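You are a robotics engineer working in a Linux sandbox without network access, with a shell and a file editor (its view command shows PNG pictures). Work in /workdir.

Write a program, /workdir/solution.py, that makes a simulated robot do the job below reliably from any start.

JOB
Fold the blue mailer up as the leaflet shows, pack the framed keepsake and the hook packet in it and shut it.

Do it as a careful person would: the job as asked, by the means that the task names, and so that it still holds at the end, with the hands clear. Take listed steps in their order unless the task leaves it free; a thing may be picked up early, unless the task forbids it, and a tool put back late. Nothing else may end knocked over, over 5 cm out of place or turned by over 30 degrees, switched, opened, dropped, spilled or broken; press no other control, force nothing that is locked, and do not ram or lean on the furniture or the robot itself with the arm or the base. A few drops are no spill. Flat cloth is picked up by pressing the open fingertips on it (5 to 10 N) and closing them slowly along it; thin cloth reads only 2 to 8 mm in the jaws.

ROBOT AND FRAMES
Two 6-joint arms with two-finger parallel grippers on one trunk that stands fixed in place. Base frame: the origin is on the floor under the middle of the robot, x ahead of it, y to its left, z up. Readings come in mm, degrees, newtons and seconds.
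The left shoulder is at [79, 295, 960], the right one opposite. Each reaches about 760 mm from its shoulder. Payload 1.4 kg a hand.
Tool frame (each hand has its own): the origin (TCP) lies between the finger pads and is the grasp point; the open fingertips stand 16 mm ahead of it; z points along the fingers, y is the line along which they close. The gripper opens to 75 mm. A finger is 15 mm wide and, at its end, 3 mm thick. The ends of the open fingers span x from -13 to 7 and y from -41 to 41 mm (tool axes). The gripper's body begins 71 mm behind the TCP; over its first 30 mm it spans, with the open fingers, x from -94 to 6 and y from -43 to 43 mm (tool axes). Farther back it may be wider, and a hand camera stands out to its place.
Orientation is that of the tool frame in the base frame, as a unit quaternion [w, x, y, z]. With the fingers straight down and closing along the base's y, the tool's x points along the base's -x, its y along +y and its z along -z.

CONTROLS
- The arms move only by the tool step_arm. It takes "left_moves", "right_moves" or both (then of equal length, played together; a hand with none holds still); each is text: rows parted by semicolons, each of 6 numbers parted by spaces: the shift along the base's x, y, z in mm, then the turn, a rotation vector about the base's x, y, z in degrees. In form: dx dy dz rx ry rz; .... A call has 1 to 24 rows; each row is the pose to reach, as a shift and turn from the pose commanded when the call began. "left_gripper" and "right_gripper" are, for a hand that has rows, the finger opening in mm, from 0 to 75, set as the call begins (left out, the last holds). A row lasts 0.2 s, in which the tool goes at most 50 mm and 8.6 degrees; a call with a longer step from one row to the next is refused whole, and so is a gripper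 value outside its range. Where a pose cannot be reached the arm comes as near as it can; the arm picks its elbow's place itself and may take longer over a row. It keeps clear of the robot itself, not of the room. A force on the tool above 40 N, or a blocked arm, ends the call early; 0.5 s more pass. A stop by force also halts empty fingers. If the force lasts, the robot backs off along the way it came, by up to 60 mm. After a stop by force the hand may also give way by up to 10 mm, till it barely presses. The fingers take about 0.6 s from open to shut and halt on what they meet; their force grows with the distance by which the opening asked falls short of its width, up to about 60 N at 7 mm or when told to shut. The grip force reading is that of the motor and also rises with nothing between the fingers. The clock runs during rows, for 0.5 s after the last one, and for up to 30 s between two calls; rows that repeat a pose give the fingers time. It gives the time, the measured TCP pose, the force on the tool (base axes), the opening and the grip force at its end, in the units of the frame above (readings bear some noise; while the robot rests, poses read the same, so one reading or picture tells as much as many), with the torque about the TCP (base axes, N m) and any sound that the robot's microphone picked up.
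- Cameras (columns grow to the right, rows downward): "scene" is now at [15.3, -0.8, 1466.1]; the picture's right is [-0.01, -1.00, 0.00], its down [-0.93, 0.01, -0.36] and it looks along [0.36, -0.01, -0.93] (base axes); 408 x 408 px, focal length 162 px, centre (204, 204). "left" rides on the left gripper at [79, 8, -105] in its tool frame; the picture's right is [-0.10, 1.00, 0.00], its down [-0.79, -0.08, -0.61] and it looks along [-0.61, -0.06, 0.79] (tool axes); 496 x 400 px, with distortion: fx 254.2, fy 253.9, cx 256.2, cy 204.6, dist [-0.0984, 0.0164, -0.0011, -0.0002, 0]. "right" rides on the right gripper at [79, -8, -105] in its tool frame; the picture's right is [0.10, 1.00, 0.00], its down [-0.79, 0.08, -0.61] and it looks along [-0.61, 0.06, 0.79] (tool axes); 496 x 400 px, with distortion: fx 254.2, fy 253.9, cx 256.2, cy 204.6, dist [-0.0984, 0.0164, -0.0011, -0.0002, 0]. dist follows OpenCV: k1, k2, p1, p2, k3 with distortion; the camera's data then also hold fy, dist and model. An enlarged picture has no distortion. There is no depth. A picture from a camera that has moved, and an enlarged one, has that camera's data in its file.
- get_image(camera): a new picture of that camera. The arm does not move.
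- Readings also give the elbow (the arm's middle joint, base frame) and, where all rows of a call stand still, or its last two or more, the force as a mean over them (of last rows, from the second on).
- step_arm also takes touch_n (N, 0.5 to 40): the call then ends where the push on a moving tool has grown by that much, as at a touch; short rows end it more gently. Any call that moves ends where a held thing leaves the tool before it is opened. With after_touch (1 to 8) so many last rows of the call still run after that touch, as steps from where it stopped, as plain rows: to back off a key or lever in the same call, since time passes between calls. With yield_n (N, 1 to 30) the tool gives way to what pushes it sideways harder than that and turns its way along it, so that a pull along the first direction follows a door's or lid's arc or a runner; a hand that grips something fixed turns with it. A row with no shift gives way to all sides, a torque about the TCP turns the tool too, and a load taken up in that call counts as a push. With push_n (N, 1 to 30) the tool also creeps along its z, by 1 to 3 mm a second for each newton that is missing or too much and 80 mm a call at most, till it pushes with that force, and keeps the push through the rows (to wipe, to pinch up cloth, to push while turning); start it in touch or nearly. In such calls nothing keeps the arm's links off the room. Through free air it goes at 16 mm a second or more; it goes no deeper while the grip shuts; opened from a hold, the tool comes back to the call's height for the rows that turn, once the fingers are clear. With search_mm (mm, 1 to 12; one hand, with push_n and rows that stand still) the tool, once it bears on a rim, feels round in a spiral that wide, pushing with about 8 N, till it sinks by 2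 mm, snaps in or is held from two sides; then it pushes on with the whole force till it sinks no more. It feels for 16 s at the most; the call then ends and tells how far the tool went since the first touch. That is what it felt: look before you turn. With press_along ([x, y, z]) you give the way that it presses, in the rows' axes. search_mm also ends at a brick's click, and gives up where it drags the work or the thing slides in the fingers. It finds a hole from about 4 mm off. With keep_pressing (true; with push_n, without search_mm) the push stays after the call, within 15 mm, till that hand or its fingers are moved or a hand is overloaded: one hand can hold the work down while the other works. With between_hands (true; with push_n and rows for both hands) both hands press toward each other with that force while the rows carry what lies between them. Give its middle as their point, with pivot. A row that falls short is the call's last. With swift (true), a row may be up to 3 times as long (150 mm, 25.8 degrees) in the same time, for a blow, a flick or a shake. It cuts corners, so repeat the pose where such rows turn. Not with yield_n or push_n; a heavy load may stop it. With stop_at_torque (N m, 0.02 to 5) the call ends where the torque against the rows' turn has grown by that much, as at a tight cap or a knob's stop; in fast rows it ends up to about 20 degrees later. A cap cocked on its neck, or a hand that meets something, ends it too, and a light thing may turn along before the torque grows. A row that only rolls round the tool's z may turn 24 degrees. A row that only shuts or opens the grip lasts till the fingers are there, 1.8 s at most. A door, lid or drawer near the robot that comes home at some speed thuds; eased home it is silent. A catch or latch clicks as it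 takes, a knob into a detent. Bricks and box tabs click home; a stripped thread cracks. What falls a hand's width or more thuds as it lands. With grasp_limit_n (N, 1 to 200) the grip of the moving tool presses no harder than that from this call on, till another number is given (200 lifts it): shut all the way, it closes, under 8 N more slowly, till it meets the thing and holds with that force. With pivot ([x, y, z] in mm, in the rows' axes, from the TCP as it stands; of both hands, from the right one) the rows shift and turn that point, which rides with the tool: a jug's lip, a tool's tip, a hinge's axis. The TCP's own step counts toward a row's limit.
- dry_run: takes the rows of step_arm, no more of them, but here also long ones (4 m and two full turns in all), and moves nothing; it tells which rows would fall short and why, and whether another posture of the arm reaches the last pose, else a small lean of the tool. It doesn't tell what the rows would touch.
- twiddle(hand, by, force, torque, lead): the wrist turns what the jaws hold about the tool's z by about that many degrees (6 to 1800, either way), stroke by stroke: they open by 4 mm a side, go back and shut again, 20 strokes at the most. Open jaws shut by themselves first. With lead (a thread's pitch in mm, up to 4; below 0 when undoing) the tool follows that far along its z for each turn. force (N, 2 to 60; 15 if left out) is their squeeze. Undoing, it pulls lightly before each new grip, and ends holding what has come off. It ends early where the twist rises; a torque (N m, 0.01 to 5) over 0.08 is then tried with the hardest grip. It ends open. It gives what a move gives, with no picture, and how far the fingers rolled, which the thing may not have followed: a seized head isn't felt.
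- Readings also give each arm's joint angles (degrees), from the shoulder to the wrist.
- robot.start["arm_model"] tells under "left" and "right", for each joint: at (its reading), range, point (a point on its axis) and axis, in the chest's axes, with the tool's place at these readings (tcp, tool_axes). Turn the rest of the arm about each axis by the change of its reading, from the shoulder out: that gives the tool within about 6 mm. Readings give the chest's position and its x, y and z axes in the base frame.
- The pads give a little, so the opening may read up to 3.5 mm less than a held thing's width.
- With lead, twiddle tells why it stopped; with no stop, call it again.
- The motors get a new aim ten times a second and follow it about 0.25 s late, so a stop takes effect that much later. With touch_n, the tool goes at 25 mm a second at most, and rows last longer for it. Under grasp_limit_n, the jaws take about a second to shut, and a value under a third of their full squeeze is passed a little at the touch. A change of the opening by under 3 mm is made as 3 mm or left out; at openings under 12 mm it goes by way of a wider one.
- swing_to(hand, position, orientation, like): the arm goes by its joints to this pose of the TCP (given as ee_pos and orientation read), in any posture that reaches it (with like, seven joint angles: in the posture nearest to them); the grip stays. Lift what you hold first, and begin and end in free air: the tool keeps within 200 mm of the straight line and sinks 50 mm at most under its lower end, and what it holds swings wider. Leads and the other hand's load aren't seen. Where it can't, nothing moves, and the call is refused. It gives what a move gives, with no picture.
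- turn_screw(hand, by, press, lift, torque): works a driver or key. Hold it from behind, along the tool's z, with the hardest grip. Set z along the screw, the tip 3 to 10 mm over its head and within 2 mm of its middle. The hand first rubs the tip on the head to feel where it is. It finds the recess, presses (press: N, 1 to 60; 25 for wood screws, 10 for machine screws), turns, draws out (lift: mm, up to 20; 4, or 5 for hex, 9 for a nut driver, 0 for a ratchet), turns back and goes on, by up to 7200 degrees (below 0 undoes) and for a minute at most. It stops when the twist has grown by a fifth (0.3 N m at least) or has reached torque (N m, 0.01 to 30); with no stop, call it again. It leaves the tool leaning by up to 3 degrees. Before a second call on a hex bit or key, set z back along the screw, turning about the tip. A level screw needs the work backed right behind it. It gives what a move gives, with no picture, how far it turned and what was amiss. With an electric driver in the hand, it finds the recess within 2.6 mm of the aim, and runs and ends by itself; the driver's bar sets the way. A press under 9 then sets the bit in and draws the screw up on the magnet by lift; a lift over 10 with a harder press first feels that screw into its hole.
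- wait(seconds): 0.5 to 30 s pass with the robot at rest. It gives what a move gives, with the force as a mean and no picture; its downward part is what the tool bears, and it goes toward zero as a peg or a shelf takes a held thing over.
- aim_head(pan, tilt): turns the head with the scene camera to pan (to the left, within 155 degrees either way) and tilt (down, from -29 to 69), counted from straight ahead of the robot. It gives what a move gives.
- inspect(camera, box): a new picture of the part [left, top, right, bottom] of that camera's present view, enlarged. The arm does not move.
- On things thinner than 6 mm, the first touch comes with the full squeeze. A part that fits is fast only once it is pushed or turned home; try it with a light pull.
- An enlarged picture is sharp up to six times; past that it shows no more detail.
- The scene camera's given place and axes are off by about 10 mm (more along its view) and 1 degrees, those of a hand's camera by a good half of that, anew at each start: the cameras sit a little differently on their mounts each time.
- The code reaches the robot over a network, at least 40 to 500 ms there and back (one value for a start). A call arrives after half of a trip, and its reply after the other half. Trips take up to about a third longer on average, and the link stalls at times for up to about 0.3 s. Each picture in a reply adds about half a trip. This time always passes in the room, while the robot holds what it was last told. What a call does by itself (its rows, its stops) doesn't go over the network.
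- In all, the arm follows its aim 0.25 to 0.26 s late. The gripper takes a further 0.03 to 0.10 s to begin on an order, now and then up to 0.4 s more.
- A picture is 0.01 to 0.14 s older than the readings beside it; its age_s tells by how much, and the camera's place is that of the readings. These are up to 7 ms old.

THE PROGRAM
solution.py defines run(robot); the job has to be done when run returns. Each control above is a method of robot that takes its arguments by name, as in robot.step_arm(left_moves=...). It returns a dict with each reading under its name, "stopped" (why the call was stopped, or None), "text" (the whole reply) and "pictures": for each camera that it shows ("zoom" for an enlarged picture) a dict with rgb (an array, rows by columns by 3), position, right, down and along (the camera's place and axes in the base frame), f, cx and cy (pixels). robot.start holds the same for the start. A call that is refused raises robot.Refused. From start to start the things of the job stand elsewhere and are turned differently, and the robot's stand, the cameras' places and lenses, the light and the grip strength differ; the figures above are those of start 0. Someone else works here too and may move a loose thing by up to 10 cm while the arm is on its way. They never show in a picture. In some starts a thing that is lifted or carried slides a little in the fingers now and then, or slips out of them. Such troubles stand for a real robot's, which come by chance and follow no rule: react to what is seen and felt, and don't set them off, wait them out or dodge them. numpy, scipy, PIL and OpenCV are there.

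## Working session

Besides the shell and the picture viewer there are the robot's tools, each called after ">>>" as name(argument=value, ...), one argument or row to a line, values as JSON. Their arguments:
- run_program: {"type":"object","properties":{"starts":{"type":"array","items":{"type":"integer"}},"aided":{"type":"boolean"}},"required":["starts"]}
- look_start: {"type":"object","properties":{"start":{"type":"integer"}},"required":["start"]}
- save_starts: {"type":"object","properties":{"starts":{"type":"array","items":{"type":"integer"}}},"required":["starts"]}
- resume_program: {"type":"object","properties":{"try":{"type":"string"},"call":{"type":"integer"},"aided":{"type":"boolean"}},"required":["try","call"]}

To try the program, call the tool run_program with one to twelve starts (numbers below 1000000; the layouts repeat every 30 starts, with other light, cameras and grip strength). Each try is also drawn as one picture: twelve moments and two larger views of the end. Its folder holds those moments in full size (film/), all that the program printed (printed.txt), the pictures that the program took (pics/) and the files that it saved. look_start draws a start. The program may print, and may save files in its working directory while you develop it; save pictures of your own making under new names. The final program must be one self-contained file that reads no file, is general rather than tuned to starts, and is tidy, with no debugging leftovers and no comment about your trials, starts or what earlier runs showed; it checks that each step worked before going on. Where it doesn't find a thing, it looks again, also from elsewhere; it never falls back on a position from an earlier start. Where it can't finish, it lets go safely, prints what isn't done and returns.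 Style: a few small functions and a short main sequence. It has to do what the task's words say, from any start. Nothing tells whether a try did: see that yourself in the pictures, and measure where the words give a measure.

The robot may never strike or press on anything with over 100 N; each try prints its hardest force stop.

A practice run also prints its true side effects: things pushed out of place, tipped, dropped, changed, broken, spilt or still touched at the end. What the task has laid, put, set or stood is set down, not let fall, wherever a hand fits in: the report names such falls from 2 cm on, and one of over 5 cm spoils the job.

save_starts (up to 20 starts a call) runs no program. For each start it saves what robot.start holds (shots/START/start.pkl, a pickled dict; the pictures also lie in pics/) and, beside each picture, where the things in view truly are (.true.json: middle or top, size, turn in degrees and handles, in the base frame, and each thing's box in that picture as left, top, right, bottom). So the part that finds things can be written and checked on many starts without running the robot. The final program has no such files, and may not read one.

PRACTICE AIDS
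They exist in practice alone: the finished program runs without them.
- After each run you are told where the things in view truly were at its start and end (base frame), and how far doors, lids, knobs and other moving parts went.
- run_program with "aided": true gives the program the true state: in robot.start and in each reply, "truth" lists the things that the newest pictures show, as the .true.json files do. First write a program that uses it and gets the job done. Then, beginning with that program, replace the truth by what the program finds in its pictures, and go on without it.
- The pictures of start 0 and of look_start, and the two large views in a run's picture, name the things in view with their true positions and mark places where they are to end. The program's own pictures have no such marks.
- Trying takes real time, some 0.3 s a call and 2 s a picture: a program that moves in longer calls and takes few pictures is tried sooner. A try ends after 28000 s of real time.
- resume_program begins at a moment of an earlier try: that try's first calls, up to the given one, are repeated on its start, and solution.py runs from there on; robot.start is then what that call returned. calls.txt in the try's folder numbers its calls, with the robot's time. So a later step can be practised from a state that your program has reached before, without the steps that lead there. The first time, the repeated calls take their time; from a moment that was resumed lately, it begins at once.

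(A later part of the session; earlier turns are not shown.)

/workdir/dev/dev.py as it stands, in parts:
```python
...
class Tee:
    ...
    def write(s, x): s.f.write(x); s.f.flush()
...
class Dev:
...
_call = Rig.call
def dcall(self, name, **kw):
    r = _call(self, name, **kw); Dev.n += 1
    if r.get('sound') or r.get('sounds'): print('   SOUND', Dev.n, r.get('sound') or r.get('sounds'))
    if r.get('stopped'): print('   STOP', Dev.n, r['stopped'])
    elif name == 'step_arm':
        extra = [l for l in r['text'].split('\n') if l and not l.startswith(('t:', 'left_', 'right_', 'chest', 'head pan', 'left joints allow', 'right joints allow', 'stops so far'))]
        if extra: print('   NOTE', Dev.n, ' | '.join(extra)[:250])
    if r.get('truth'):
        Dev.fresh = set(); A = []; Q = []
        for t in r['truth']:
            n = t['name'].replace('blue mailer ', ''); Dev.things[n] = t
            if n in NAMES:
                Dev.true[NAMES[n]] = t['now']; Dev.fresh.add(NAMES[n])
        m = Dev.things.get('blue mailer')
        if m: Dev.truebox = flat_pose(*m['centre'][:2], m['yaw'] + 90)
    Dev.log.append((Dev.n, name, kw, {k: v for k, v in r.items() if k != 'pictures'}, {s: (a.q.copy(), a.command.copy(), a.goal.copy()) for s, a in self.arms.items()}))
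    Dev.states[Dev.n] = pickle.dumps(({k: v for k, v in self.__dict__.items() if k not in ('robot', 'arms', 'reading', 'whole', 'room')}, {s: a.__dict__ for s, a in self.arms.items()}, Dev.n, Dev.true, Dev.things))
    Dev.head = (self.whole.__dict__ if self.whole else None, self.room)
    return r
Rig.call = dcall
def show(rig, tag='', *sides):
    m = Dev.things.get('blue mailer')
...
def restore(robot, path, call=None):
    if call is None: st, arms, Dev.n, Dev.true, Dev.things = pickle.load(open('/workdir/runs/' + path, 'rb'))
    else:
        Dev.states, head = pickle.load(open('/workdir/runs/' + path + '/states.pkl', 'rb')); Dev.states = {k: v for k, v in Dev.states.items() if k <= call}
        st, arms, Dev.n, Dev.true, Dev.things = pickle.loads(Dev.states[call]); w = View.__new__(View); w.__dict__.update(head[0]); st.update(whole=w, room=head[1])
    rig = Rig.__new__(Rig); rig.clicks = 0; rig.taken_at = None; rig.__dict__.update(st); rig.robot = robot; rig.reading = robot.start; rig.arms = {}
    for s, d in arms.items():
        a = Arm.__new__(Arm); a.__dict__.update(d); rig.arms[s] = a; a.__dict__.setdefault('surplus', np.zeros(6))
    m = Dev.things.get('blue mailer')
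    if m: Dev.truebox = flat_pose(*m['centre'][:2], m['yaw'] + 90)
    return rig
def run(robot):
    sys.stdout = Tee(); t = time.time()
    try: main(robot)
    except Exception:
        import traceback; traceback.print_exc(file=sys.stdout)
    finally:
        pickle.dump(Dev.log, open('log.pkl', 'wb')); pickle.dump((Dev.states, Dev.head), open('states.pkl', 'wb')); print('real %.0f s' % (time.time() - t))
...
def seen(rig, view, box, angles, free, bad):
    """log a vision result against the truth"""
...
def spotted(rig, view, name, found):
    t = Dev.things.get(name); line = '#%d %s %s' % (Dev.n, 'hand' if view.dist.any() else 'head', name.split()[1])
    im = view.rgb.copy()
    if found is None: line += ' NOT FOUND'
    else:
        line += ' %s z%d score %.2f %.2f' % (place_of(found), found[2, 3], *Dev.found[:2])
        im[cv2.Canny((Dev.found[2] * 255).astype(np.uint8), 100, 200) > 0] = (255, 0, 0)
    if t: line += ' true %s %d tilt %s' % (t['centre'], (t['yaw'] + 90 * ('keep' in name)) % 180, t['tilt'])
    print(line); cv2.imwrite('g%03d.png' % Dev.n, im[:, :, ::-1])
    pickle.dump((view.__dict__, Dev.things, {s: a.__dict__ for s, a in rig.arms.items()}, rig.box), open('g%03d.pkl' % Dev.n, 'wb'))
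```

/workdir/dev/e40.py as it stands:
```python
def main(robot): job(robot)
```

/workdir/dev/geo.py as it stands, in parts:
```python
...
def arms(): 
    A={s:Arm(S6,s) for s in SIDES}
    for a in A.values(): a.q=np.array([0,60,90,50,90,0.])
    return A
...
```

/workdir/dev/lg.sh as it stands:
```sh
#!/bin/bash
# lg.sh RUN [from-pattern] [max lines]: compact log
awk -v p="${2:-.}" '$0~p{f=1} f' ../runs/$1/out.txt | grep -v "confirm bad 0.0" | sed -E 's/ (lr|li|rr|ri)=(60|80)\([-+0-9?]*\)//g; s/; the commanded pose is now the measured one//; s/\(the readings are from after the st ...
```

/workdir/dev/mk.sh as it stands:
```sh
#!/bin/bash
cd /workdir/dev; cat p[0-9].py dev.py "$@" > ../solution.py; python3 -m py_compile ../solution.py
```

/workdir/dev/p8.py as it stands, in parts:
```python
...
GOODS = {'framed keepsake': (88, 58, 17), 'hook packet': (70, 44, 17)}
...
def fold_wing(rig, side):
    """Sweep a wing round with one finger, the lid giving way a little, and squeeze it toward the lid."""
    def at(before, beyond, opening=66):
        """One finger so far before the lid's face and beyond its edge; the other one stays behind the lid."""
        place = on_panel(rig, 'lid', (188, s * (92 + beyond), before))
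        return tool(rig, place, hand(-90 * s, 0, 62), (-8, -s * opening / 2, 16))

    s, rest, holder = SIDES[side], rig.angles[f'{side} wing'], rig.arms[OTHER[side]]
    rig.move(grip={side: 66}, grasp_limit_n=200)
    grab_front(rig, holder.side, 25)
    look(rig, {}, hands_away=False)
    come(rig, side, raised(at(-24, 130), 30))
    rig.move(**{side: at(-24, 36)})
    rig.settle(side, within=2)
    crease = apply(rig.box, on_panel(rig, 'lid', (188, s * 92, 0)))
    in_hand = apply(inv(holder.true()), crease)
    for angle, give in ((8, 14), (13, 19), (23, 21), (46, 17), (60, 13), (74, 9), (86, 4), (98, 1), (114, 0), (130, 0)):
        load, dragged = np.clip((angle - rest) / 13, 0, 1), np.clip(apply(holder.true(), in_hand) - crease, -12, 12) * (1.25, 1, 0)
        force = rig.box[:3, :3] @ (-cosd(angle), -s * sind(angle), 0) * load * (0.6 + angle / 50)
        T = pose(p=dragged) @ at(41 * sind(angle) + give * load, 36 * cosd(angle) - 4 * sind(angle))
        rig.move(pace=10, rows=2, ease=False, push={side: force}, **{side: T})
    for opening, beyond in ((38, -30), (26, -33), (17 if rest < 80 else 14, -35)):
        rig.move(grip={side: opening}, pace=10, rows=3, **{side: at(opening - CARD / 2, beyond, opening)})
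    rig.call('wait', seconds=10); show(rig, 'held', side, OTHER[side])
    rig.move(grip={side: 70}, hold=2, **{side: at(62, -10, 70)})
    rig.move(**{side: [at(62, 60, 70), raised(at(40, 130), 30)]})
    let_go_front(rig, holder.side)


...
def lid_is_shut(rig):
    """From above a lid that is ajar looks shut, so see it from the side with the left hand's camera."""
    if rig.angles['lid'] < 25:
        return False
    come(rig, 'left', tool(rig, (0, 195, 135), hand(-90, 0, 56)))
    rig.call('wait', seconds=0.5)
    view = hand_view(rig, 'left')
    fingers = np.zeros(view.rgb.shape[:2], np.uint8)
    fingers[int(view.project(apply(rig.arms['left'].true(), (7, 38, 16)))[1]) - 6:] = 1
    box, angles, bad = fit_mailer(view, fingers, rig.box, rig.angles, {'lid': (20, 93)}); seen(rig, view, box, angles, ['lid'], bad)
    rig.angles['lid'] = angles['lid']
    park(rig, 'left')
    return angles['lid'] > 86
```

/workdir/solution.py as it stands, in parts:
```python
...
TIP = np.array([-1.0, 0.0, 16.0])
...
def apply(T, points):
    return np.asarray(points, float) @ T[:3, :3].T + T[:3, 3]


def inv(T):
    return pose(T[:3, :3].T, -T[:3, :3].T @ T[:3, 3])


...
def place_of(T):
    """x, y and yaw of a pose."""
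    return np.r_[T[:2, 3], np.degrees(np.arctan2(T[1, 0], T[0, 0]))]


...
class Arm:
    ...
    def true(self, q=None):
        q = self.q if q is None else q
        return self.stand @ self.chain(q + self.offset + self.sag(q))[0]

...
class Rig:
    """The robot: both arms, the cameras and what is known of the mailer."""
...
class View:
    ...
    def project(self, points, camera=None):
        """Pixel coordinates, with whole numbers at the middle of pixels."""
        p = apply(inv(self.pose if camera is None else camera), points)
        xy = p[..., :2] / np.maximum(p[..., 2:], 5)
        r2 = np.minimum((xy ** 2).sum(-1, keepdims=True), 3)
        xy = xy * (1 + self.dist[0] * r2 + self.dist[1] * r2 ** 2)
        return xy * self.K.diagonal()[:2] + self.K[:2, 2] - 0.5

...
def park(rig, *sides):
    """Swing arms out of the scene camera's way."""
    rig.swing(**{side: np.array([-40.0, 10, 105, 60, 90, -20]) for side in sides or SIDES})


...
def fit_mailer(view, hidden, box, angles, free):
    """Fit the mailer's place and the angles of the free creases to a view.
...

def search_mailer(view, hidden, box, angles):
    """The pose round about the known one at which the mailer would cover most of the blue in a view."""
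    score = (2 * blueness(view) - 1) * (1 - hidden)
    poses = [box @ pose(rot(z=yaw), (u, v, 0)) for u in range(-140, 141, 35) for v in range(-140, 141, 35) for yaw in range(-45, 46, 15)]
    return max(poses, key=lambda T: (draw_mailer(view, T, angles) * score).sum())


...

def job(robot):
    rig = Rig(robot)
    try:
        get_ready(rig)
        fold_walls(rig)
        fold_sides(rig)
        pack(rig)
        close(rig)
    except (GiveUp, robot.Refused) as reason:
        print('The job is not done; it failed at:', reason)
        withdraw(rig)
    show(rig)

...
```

>>> resume_program(
  try="048_start116",
  call=486,
  aided=true,
)

```text
start 116: the program ran to its end; ended at 1235 s after 66 calls; force stops 0; side effects: none; picture: runs/052_start116/film.png
truly, at the start (base frame, mm): blue mailer middle [461.0, 68.0, 741.0], turned -56.0 degrees; framed keepsake middle [586.0, -284.0, 754.0], turned -103.0 degrees; blue mailer inside top [465.0, 70.0, 743.0], turned -56.0 degrees; hook packet middle [486.0, -254.0, 754.0], turned -112.0 degrees; blue mailer left inner wall middle [350.0, 235.0, 741.0], turned to 0.0 degrees (shut 90.0, open 0.0); blue mailer left wall top middle [368.0, 207.0, 741.0], turned to 0.0 degrees (shut 90.0, open 0.0); blue mailer left back ear middle [466.0, 224.0, 741.0], turned to 0.0 degrees (shut 90.0, open 0.0); blue mailer left lid wing middle [551.0, 265.0, 741.0], turned to 0.0 degrees (shut 90.0, open 0.0); blue mailer left outer wall middle [387.0, 179.0, 741.0], turned to 0.0 degrees (shut 90.0, open 0.0); blue mailer left front ear middle [315.0, 123.0, 741.0], turned to -0.0 degrees (shut 90.0, open 0.0); goods board middle [543.0, -271.0, 743.0], turned -107.0 degrees
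truly, at the end (base frame, mm): blue mailer middle [410.0, 64.0, 741.0], turned -89.0 degrees; framed keepsake middle [419.0, 95.0, 751.0], turned -89.0 degrees; blue mailer inside top [414.0, 64.0, 743.0], turned -89.0 degrees; hook packet middle [421.0, 24.0, 751.0], turned -178.0 degrees; blue mailer left wall top middle [407.0, 164.0, 803.0], turned to 81.1 degrees (shut 90.0, open 0.0); blue mailer left lid wing middle [444.0, 157.0, 863.0], turned to 89.1 degrees (shut 90.0, open 0.0); blue mailer left outer wall middle [407.0, 168.0, 772.0], turned to 89.6 degrees (shut 90.0, open 0.0); goods board middle [543.0, -271.0, 743.0], turned -107.0 degrees; blue mailer left inner wall middle [408.0, 161.0, 774.0], turned to 98.1 degrees (shut 90.0, open 0.0)
truly, parts that move: blue mailer left inner wall turns from 90 (shut) to 0 (open) degrees: 0 at the start, 0 to 98.2 on the way, 98.1 at the end; blue mailer left wall top turns from 90 (shut) to 0 (open) degrees: 0 at the start, 0 to 81.1 on the way, 81.1 at the end; blue mailer left back ear turns from 90 (shut) to 0 (open) degrees: 0 at the start, 0 to 0 on the way, 0 at the end; blue mailer left lid wing turns from 90 (shut) to 0 (open) degrees: 0 at the start, 0 to 149.3 on the way, 89.1 at the end; blue mailer left outer wall turns from 90 (shut) to 0 (open) degrees: 0 at the start, 0 to 89.6 on the way, 89.6 at the end; blue mailer left front ear turns from 90 (shut) to 0 (open) degrees: -0 at the start, -0 to -0 on the way, -0 at the end; blue mailer tuck flap turns from 90 (shut) to 0 (open) degrees: -0 at the start, -0.1 to -0 on the way, -0.1 at the end; blue mailer lid turns from 90 (shut) to 0 (open) degrees: 0.1 at the start, -3.4 to 8 on the way, 0.7 at the end
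```

```bash
cd /workdir/dev && ./lg.sh 052_start116 . 80 150
```

```text
#487 . | d(-1 5 1) F=90? B=89? lfe=90? lbe=90? lo=90 lr=81 li=98 rfe=90? rbe=90? ro=90? rr=80? ri=99? | r [-132.6 -546.3 168.8] e[0.9 -0.2 0.1] F[3 -3
#489 . | d(-1 5 1) | r [-132.6 -546.3 168.8] e[0.9 -0.2 0.1] F[3 -2 1] o66
#492 . | d(-1 5 1) | r [-132.6 -546.3 168.8] e[0.9 -0.2 0.1] F[2 -3 1] o66
#493 . | d(-1 4 0) | r [-132.6 -546.2 168.8] e[0.9 -0.1 0.1] F[3 -2 1] o66
#493 pinch 2.6 | d(-1 4 0) | l [-62.4 40. 41.1] e[-0.2 0.5 -0.8] F[-5 1 1] o3
#494 look bad 0.000 at [396 59 0] moved [0.5 2.6 0.1] err [1.4 -1.6 0.4] | 
#496 . | | r [117.3 -132.1 119.5] e[-1.7 -0.8 -2.] F[1 0 2] o66
#498 . | | r [118.1 -132.1 121.3] e[-0.9 -0.8 -0.3] F[-9 -1 0] o66
#499 . | d(-2 1 0) L=4 rw=8 | r [82.2 -132.9 120.6] e[1.5 -2.6 -1.3] F[7 -2 -1] o66
#500 . | d(-3 0 -1) tilt 2 z 2 F=91 B=91 rw=13 | r [69.6 -132.8 123.1] e[4.4 -2.5 1.1] F[9 -3 -2] o66 p[-1 0 0]
#501 . | d(-4 0 -1) tilt 2 z 3 L=6 rw=19 | r [62.2 -132.4 122.4] e[7.6 -4.1 0.4] F[9 -3 -1] o66 p[-1 0 0]
#502 . | d(-4 0 -1) tilt 2 z 3 rw=46 | r [47.1 -122. 119.9] e[3.1 -3. -2.2] F[9 -3 -1] o66 p[-1 1 0]
#503 . | d(-4 0 -1) tilt 2 z 3 rw=61 | r [43.3 -112.6 122.3] e[1.2 -1.3 0.2] F[7 -2 -2] o66 p[-1 2 0]
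#504 . | d(-4 1 -1) tilt 1 z 2 L=4 rw=76 | r [40.1 -102.8 120.7] e[-1.7 0.4 -1.4] F[2 -3 2] o66 p[-1 2 0]
#505 . | d(-3 3 0) L=2 rw=89 | r [47. -91.4 125.9] e[0.1 3. 3.8] F[-6 -4 2] o66 p[0 2 0]
#506 . | d(-3 2 1) L=0 rw=101 | r [50.6 -82.9 125.3] e[-1.3 2.5 3.2] F[-7 -4 1] o66 p[0 3 0]
#507 . | d(-2 4 1) B=90 L=-2 rw=115 | r [57.2 -72. 125.8] e[0.6 3.6 3.8] F[-7 -5 1] o66 p[1 3 0]
#508 . | d(-1 4 1) F=90 L=-3 rw=128 | r [68. -63.5 127.1] e[4.1 3.2 5.1] F[-7 -4 1] o66 p[2 2 0]
#509 . | d(1 5 2) L=0 rw=122 | r [47.5 -66.6 122.] e[3.1 -1.3 -0.] F[6 0 -1] o38
#510 . | d(0 5 1) rw=134 | r [50.1 -65.3 121.1] e[-0.3 -3. -0.9] F[-8 -5 2] o26
#511 . | d(0 6 2) rw=150 | r [53.1 -64.5 121.2] e[-1.8 -4.2 -0.7] F[-7 -5 1] o16
#512 held | d(0 6 2) | r [53.9 -64.1 121.1] e[-1.1 -3.8 -0.7] F[-6 -4 1] o16 | l [-62.6 39.4 41.3] e[-0. 2.3 -0.6] F[-4 2 0] o3
#513 . | d(0 5 1) rw=89 | r [34.8 -86.1 121.8] e[-0.2 -0.8 -0.4] F[6 2 -2] o69
#514 . | d(0 5 1) | r [55. -225.9 151.4] e[-0. -0.6 -0.6] F[-6 3 0] o69
#515 . | d(0 5 1) | r [54.3 -225.8 151.4] e[-0.7 -0.5 -0.6] F[-7 4 0] o69
#516 . | d(0 5 1) | r [54.3 -225.8 151.4] e[-0.7 -0.5 -0.6] F[-7 3 0] o69
#518 look bad 0.002 at [398 64 1] moved [1.5 4.9 1.3] err [1.8 -0.6 0.7] | L=1(+1?) T=-1(-1?) rw=90(+0?)
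#519 . | d(-2 1 -1) | l [-112.7 434.5 172.4] e[-0.6 -0.7 0.6] F[0 0 -4] o66
#521 . | d(-2 1 -1) | l [-112.8 434.5 172.4] e[-0.7 -0.7 0.6] F[0 -1 -4] o66
#523 . | d(-2 1 -1) | l [-112.8 434.5 172.4] e[-0.7 -0.7 0.6] F[0 -1 -3] o66
#525 . | d(-2 1 -1) | l [-112.9 434.5 172.4] e[-0.8 -0.7 0.6] F[0 -1 -3] o66
#526 . | d(0 2 -1) | l [-112.9 434.5 172.4] e[-0.8 -0.7 0.6] F[-1 -1 -3] o66
#526 pinch 2.6 | d(0 2 -1) | r [-61.1 -38.8 42.6] e[1.1 0.8 0.6] F[-5 -4 0] o3
#527 look bad 0.008 at [400 65 1] moved [2. 1.2 -0.] err [1.7 -0.3 0.7] | 
#530 . | d(-2 1 -1) | l [115.9 133. 120.1] e[-1. 1.7 -2.2] F[0 1 2] o66
#532 . | d(-2 1 -1) | l [117. 131.2 120.5] e[0.1 -0.1 -1.7] F[-3 0 2] o66
#533 . | d(-3 1 0) tilt 1 z 1 L=5 lw=9 | l [82. 131.8 120.] e[3.3 1.4 -1.4] F[8 3 -1] o66
#534 . | d(-4 1 0) tilt 2 z 2 B=91 L=7 lw=14 | l [70.3 129.8 121.5] e[6.5 -0. 0.5] F[8 5 -1] o65 p[-1 0 0]
#535 . | d(-5 2 1) tilt 2 z 3 F=91 lw=22 | l [60.1 128.7 120.5] e[6.5 0.9 -0.3] F[9 5 -2] o65 p[-1 0 0]
#536 . | d(-6 2 1) tilt 2 z 3 lw=44 | l [47.8 121.1 118.5] e[6. 2.4 -2.1] F[7 5 -3] o65 p[-1 -1 0]
#537 . | d(-6 2 1) tilt 2 z 3 lw=63 | l [41. 112.5 119.7] e[1.5 1.2 -0.8] F[7 5 -1] o66 p[-1 -2 0]
#538 . | d(-4 0 0) tilt 1 z 1 L=3 lw=79 | l [37.3 102.7 119.2] e[-2.3 -0.2 -1.3] F[6 5 -2] o66 p[-1 -2 0]
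#539 . | d(-3 -1 -1) F=90 lw=89 | l [45. 92.8 121.2] e[-0.1 -1.2 0.6] F[-5 1 1] o66 p[0 -2 0]
#540 . | d(-2 -3 -1) L=0 lw=100 | l [50.1 84.3 122.6] e[0. -0.9 1.9] F[-8 1 0] o66 p[0 -3 0]
#541 . | d(0 -4 -1) L=-1 lw=112 | l [57. 73.3 123.4] e[1.5 -1.8 2.6] F[-8 1 2] o66 p[1 -3 0]
#542 . | d(1 -5 -2) B=89 L=-3 lw=126 | l [67.5 64.1 125.9] e[4.6 -2.4 5.] F[-6 3 0] o66 p[2 -2 0]
#543 . | d(2 -5 -2) L=1 lw=122 | l [46.9 66.6 120.5] e[4.6 1.3 -0.4] F[7 3 -2] o38
#544 . | d(2 -5 -2) lw=134 | l [49.4 66.1 120.9] e[1. 3.8 -0.2] F[-6 1 0] o26
#545 . | d(2 -5 -2) B=91 lw=149 | l [54.3 65.5 120.9] e[1.5 5.3 -0.4] F[-5 2 1] o16
#546 held | d(2 -5 -2) | l [54.6 65.3 121.] e[1.8 5. -0.4] F[-6 1 1] o16 | r [-61.5 -42.6 42.6] e[2.6 -1.9 0.7] F[-2 -2 2] o3
#547 . | d(2 -5 -2) lw=89 | l [31.3 85.4 118.6] e[-1.6 0.1 -1.6] F[6 0 -3] o70
#548 . | d(2 -5 -2) | l [52.7 224.3 151.5] e[-0.2 -1. 0.7] F[-6 -5 0] o70
#549 . | d(2 -5 -2) | l [52.5 224.6 151.3] e[-0.4 -0.7 0.5] F[-6 -4 -1] o70
#550 . | d(2 -5 -2) | l [52.5 224.6 151.3] e[-0.4 -0.7 0.5] F[-6 -4 0] o70
#552 look bad 0.005 at [404 59 0] moved [3.6 -5.6 -1.1] err [1.6 -1. 0.6] | L=2(+1?) T=1(+1?) lw=90(+0)
#552 | d(-2 1 -1) F=90? B=91? lfe=90? lbe=90? lo=90 lr=81 li=98 lw=89 rfe=90? rbe=90? ro=90? rr=80? ri=99? rw=89?
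real 261 s
```

```bash
cd /workdir/dev && python3 - <<'EOF'
import re
for i in range(10):
    f=f'p{i}.py'; s=open(f).read(); o=s
    s=re.sub(r"; show\(rig[^\n]*", "", s)
    s=re.sub(r"; seen\(rig[^\n]*", "", s)
    s=re.sub(r"\n *show\(rig[^\n]*", "", s)
    s=re.sub(r"\n *seen\(rig[^\n]*", "", s)
    s=re.sub(r"\n *spotted\(rig[^\n]*", "", s)
    s=re.sub(r"\n *Dev\.found[^\n]*", "", s)
    s=re.sub(r"\n *cv2\.imwrite[^\n]*", "", s)
    s=re.sub(r"\n *print\('calibration share[^\n]*", "", s)
    s=re.sub(r"\n *print\('position'[^\n]*", "", s)
    s=re.sub(r"\n *print\('=='[^\n]*", "", s)
    s=re.sub(r"; print\('calibrated'[^\n]*", "", s)
    s=s.replace("def job(robot)", "def run(robot)").replace("\n\n\n\ndef search_mailer","\n\n\ndef search_mailer")
    s=s.replace("box, angles, bad = fit_mailer(view, fingers, rig.box, rig.angles, {'lid': (20, 93)})\n    rig.angles['lid'] = angles['lid']\n    park(rig, 'left')\n    return angles['lid'] > 86",
                "rig.angles = fit_mailer(view, fingers, rig.box, rig.angles, {'lid': (20, 93)})[1]\n    park(rig, 'left')\n    return rig.angles['lid'] > 86")
    if s!=o: open(f,'w').write(s)
d=open('dev.py').read()
d=d.replace("def run(robot):\n    sys.stdout", "job = run\ndef run(robot):\n    sys.stdout")
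d=d.replace("        line += ' %s z%d score %.2f %.2f' % (place_of(found), found[2, 3], *Dev.found[:2])\n        im[cv2.Canny((Dev.found[2] * 255).astype(np.uint8), 100, 200) > 0] = (255, 0, 0)\n",
"        line += ' %s z%d' % (place_of(found), found[2, 3]); a, b, c = GOODS[name]\n        cv2.polylines(im, [np.round(view.project(apply(found, [(a/2, b/2, c), (-a/2, b/2, c), (-a/2, -b/2, c), (a/2, -b/2, c)]))).astype(np.int32)], True, (255, 0, 0))\n")
d=d.replace("    r = _call(self, name, **kw); Dev.n += 1\n","    r = _call(self, name, **kw); Dev.n += 1; Dev.rig = self\n")
d=d.replace("    Dev.head = (self.whole.__dict__ if self.whole else None, self.room)\n    return r\n","    Dev.head = (self.whole.__dict__ if self.whole else None, self.room)\n    if name == 'wait' and kw['seconds'] > 3: show(self, 'held', *near_hands(self))\n    return r\n")
d=d.replace("    rig = Rig.__new__(Rig); rig.clicks = 0;","    rig = Dev.rig = Rig.__new__(Rig); rig.clicks = 0;")
d+='''
def near_hands(rig):
    return [s for s, a in rig.arms.items() if rig.box is not None and np.linalg.norm(apply(inv(rig.box) @ a.true(), TIP)) < 260]
def hook(name, after=None, before=None):
    f = globals()[name]
    def g(*a, **kw):
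        if before: before(*a, **kw)
        r = f(*a, **kw)
        if after: after(r, *a, **kw)
        return r
    globals()[name] = g
def _fitted(r, view, hidden, box, angles, free):
    caller = sys._getframe(2).f_code.co_name
    seen(Dev.rig, view, r[0], r[1], None if caller == 'confirm' else free, r[2])
hook('fit_mailer', _fitted)
hook('find_good', lambda r, view, name, *a: spotted(Dev.rig, view, name, r))
hook('fit_calibration', lambda r, rig, *a: (print('calibration share %.2f' % r, Dev.n, place_of(rig.box), *[x.offset for x in rig.arms.values()]), rig.__dict__.pop('gauge', 0)))
hook('survey', lambda r, rig: cv2.imwrite('room%d.png' % Dev.n, np.clip(rig.room * 2 + 60 * (rig.room > 0), 0, 255).astype(np.uint8)[::-1, ::-1]))
hook('pinch', lambda r, rig, side: show(rig, 'pinch %.1f' % rig.arms[side].opening, side))
hook('pick', lambda r, rig, *a: show(rig, 'gripped', 'right'))
hook('roll_side', lambda r, rig, *a: show(rig, 'clicks %d' % rig.clicks))
for _n in ('slide', 'carry'):
    hook(_n, before=lambda rig, target: print('position', place_of(rig.box), '->', place_of(target), 'edge', rig.edge))
_achieve = achieve
def achieve(rig, what, step, *a, **kw):
    def logged(rig):
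        print('==', what, Dev.n); step(rig)
    return _achieve(rig, what, logged, *a, **kw)
'''
open('dev.py','w').write(d)
EOF
grep -n "show(\|seen(\|spotted(\|Dev\.\|print(" p?.py; cat > fin.sh <<'EOF'
#!/bin/bash
cd /workdir/dev; cat p[0-9].py > ../solution.py; python3 -m py_compile ../solution.py; wc -l ../solution.py
EOF
chmod +x fin.sh; sed -i 's/(17 if rest < 80 else 14, -35)/(16 if rest < 80 else 13, -35)/' p8.py; ./mk.sh e40.py
```

```text
p9.py:23:            print('Trying again:', mishap)
p9.py:38:            print('Trying again:', mishap)
p9.py:118:        print('The job is not done; it failed at:', reason)
```

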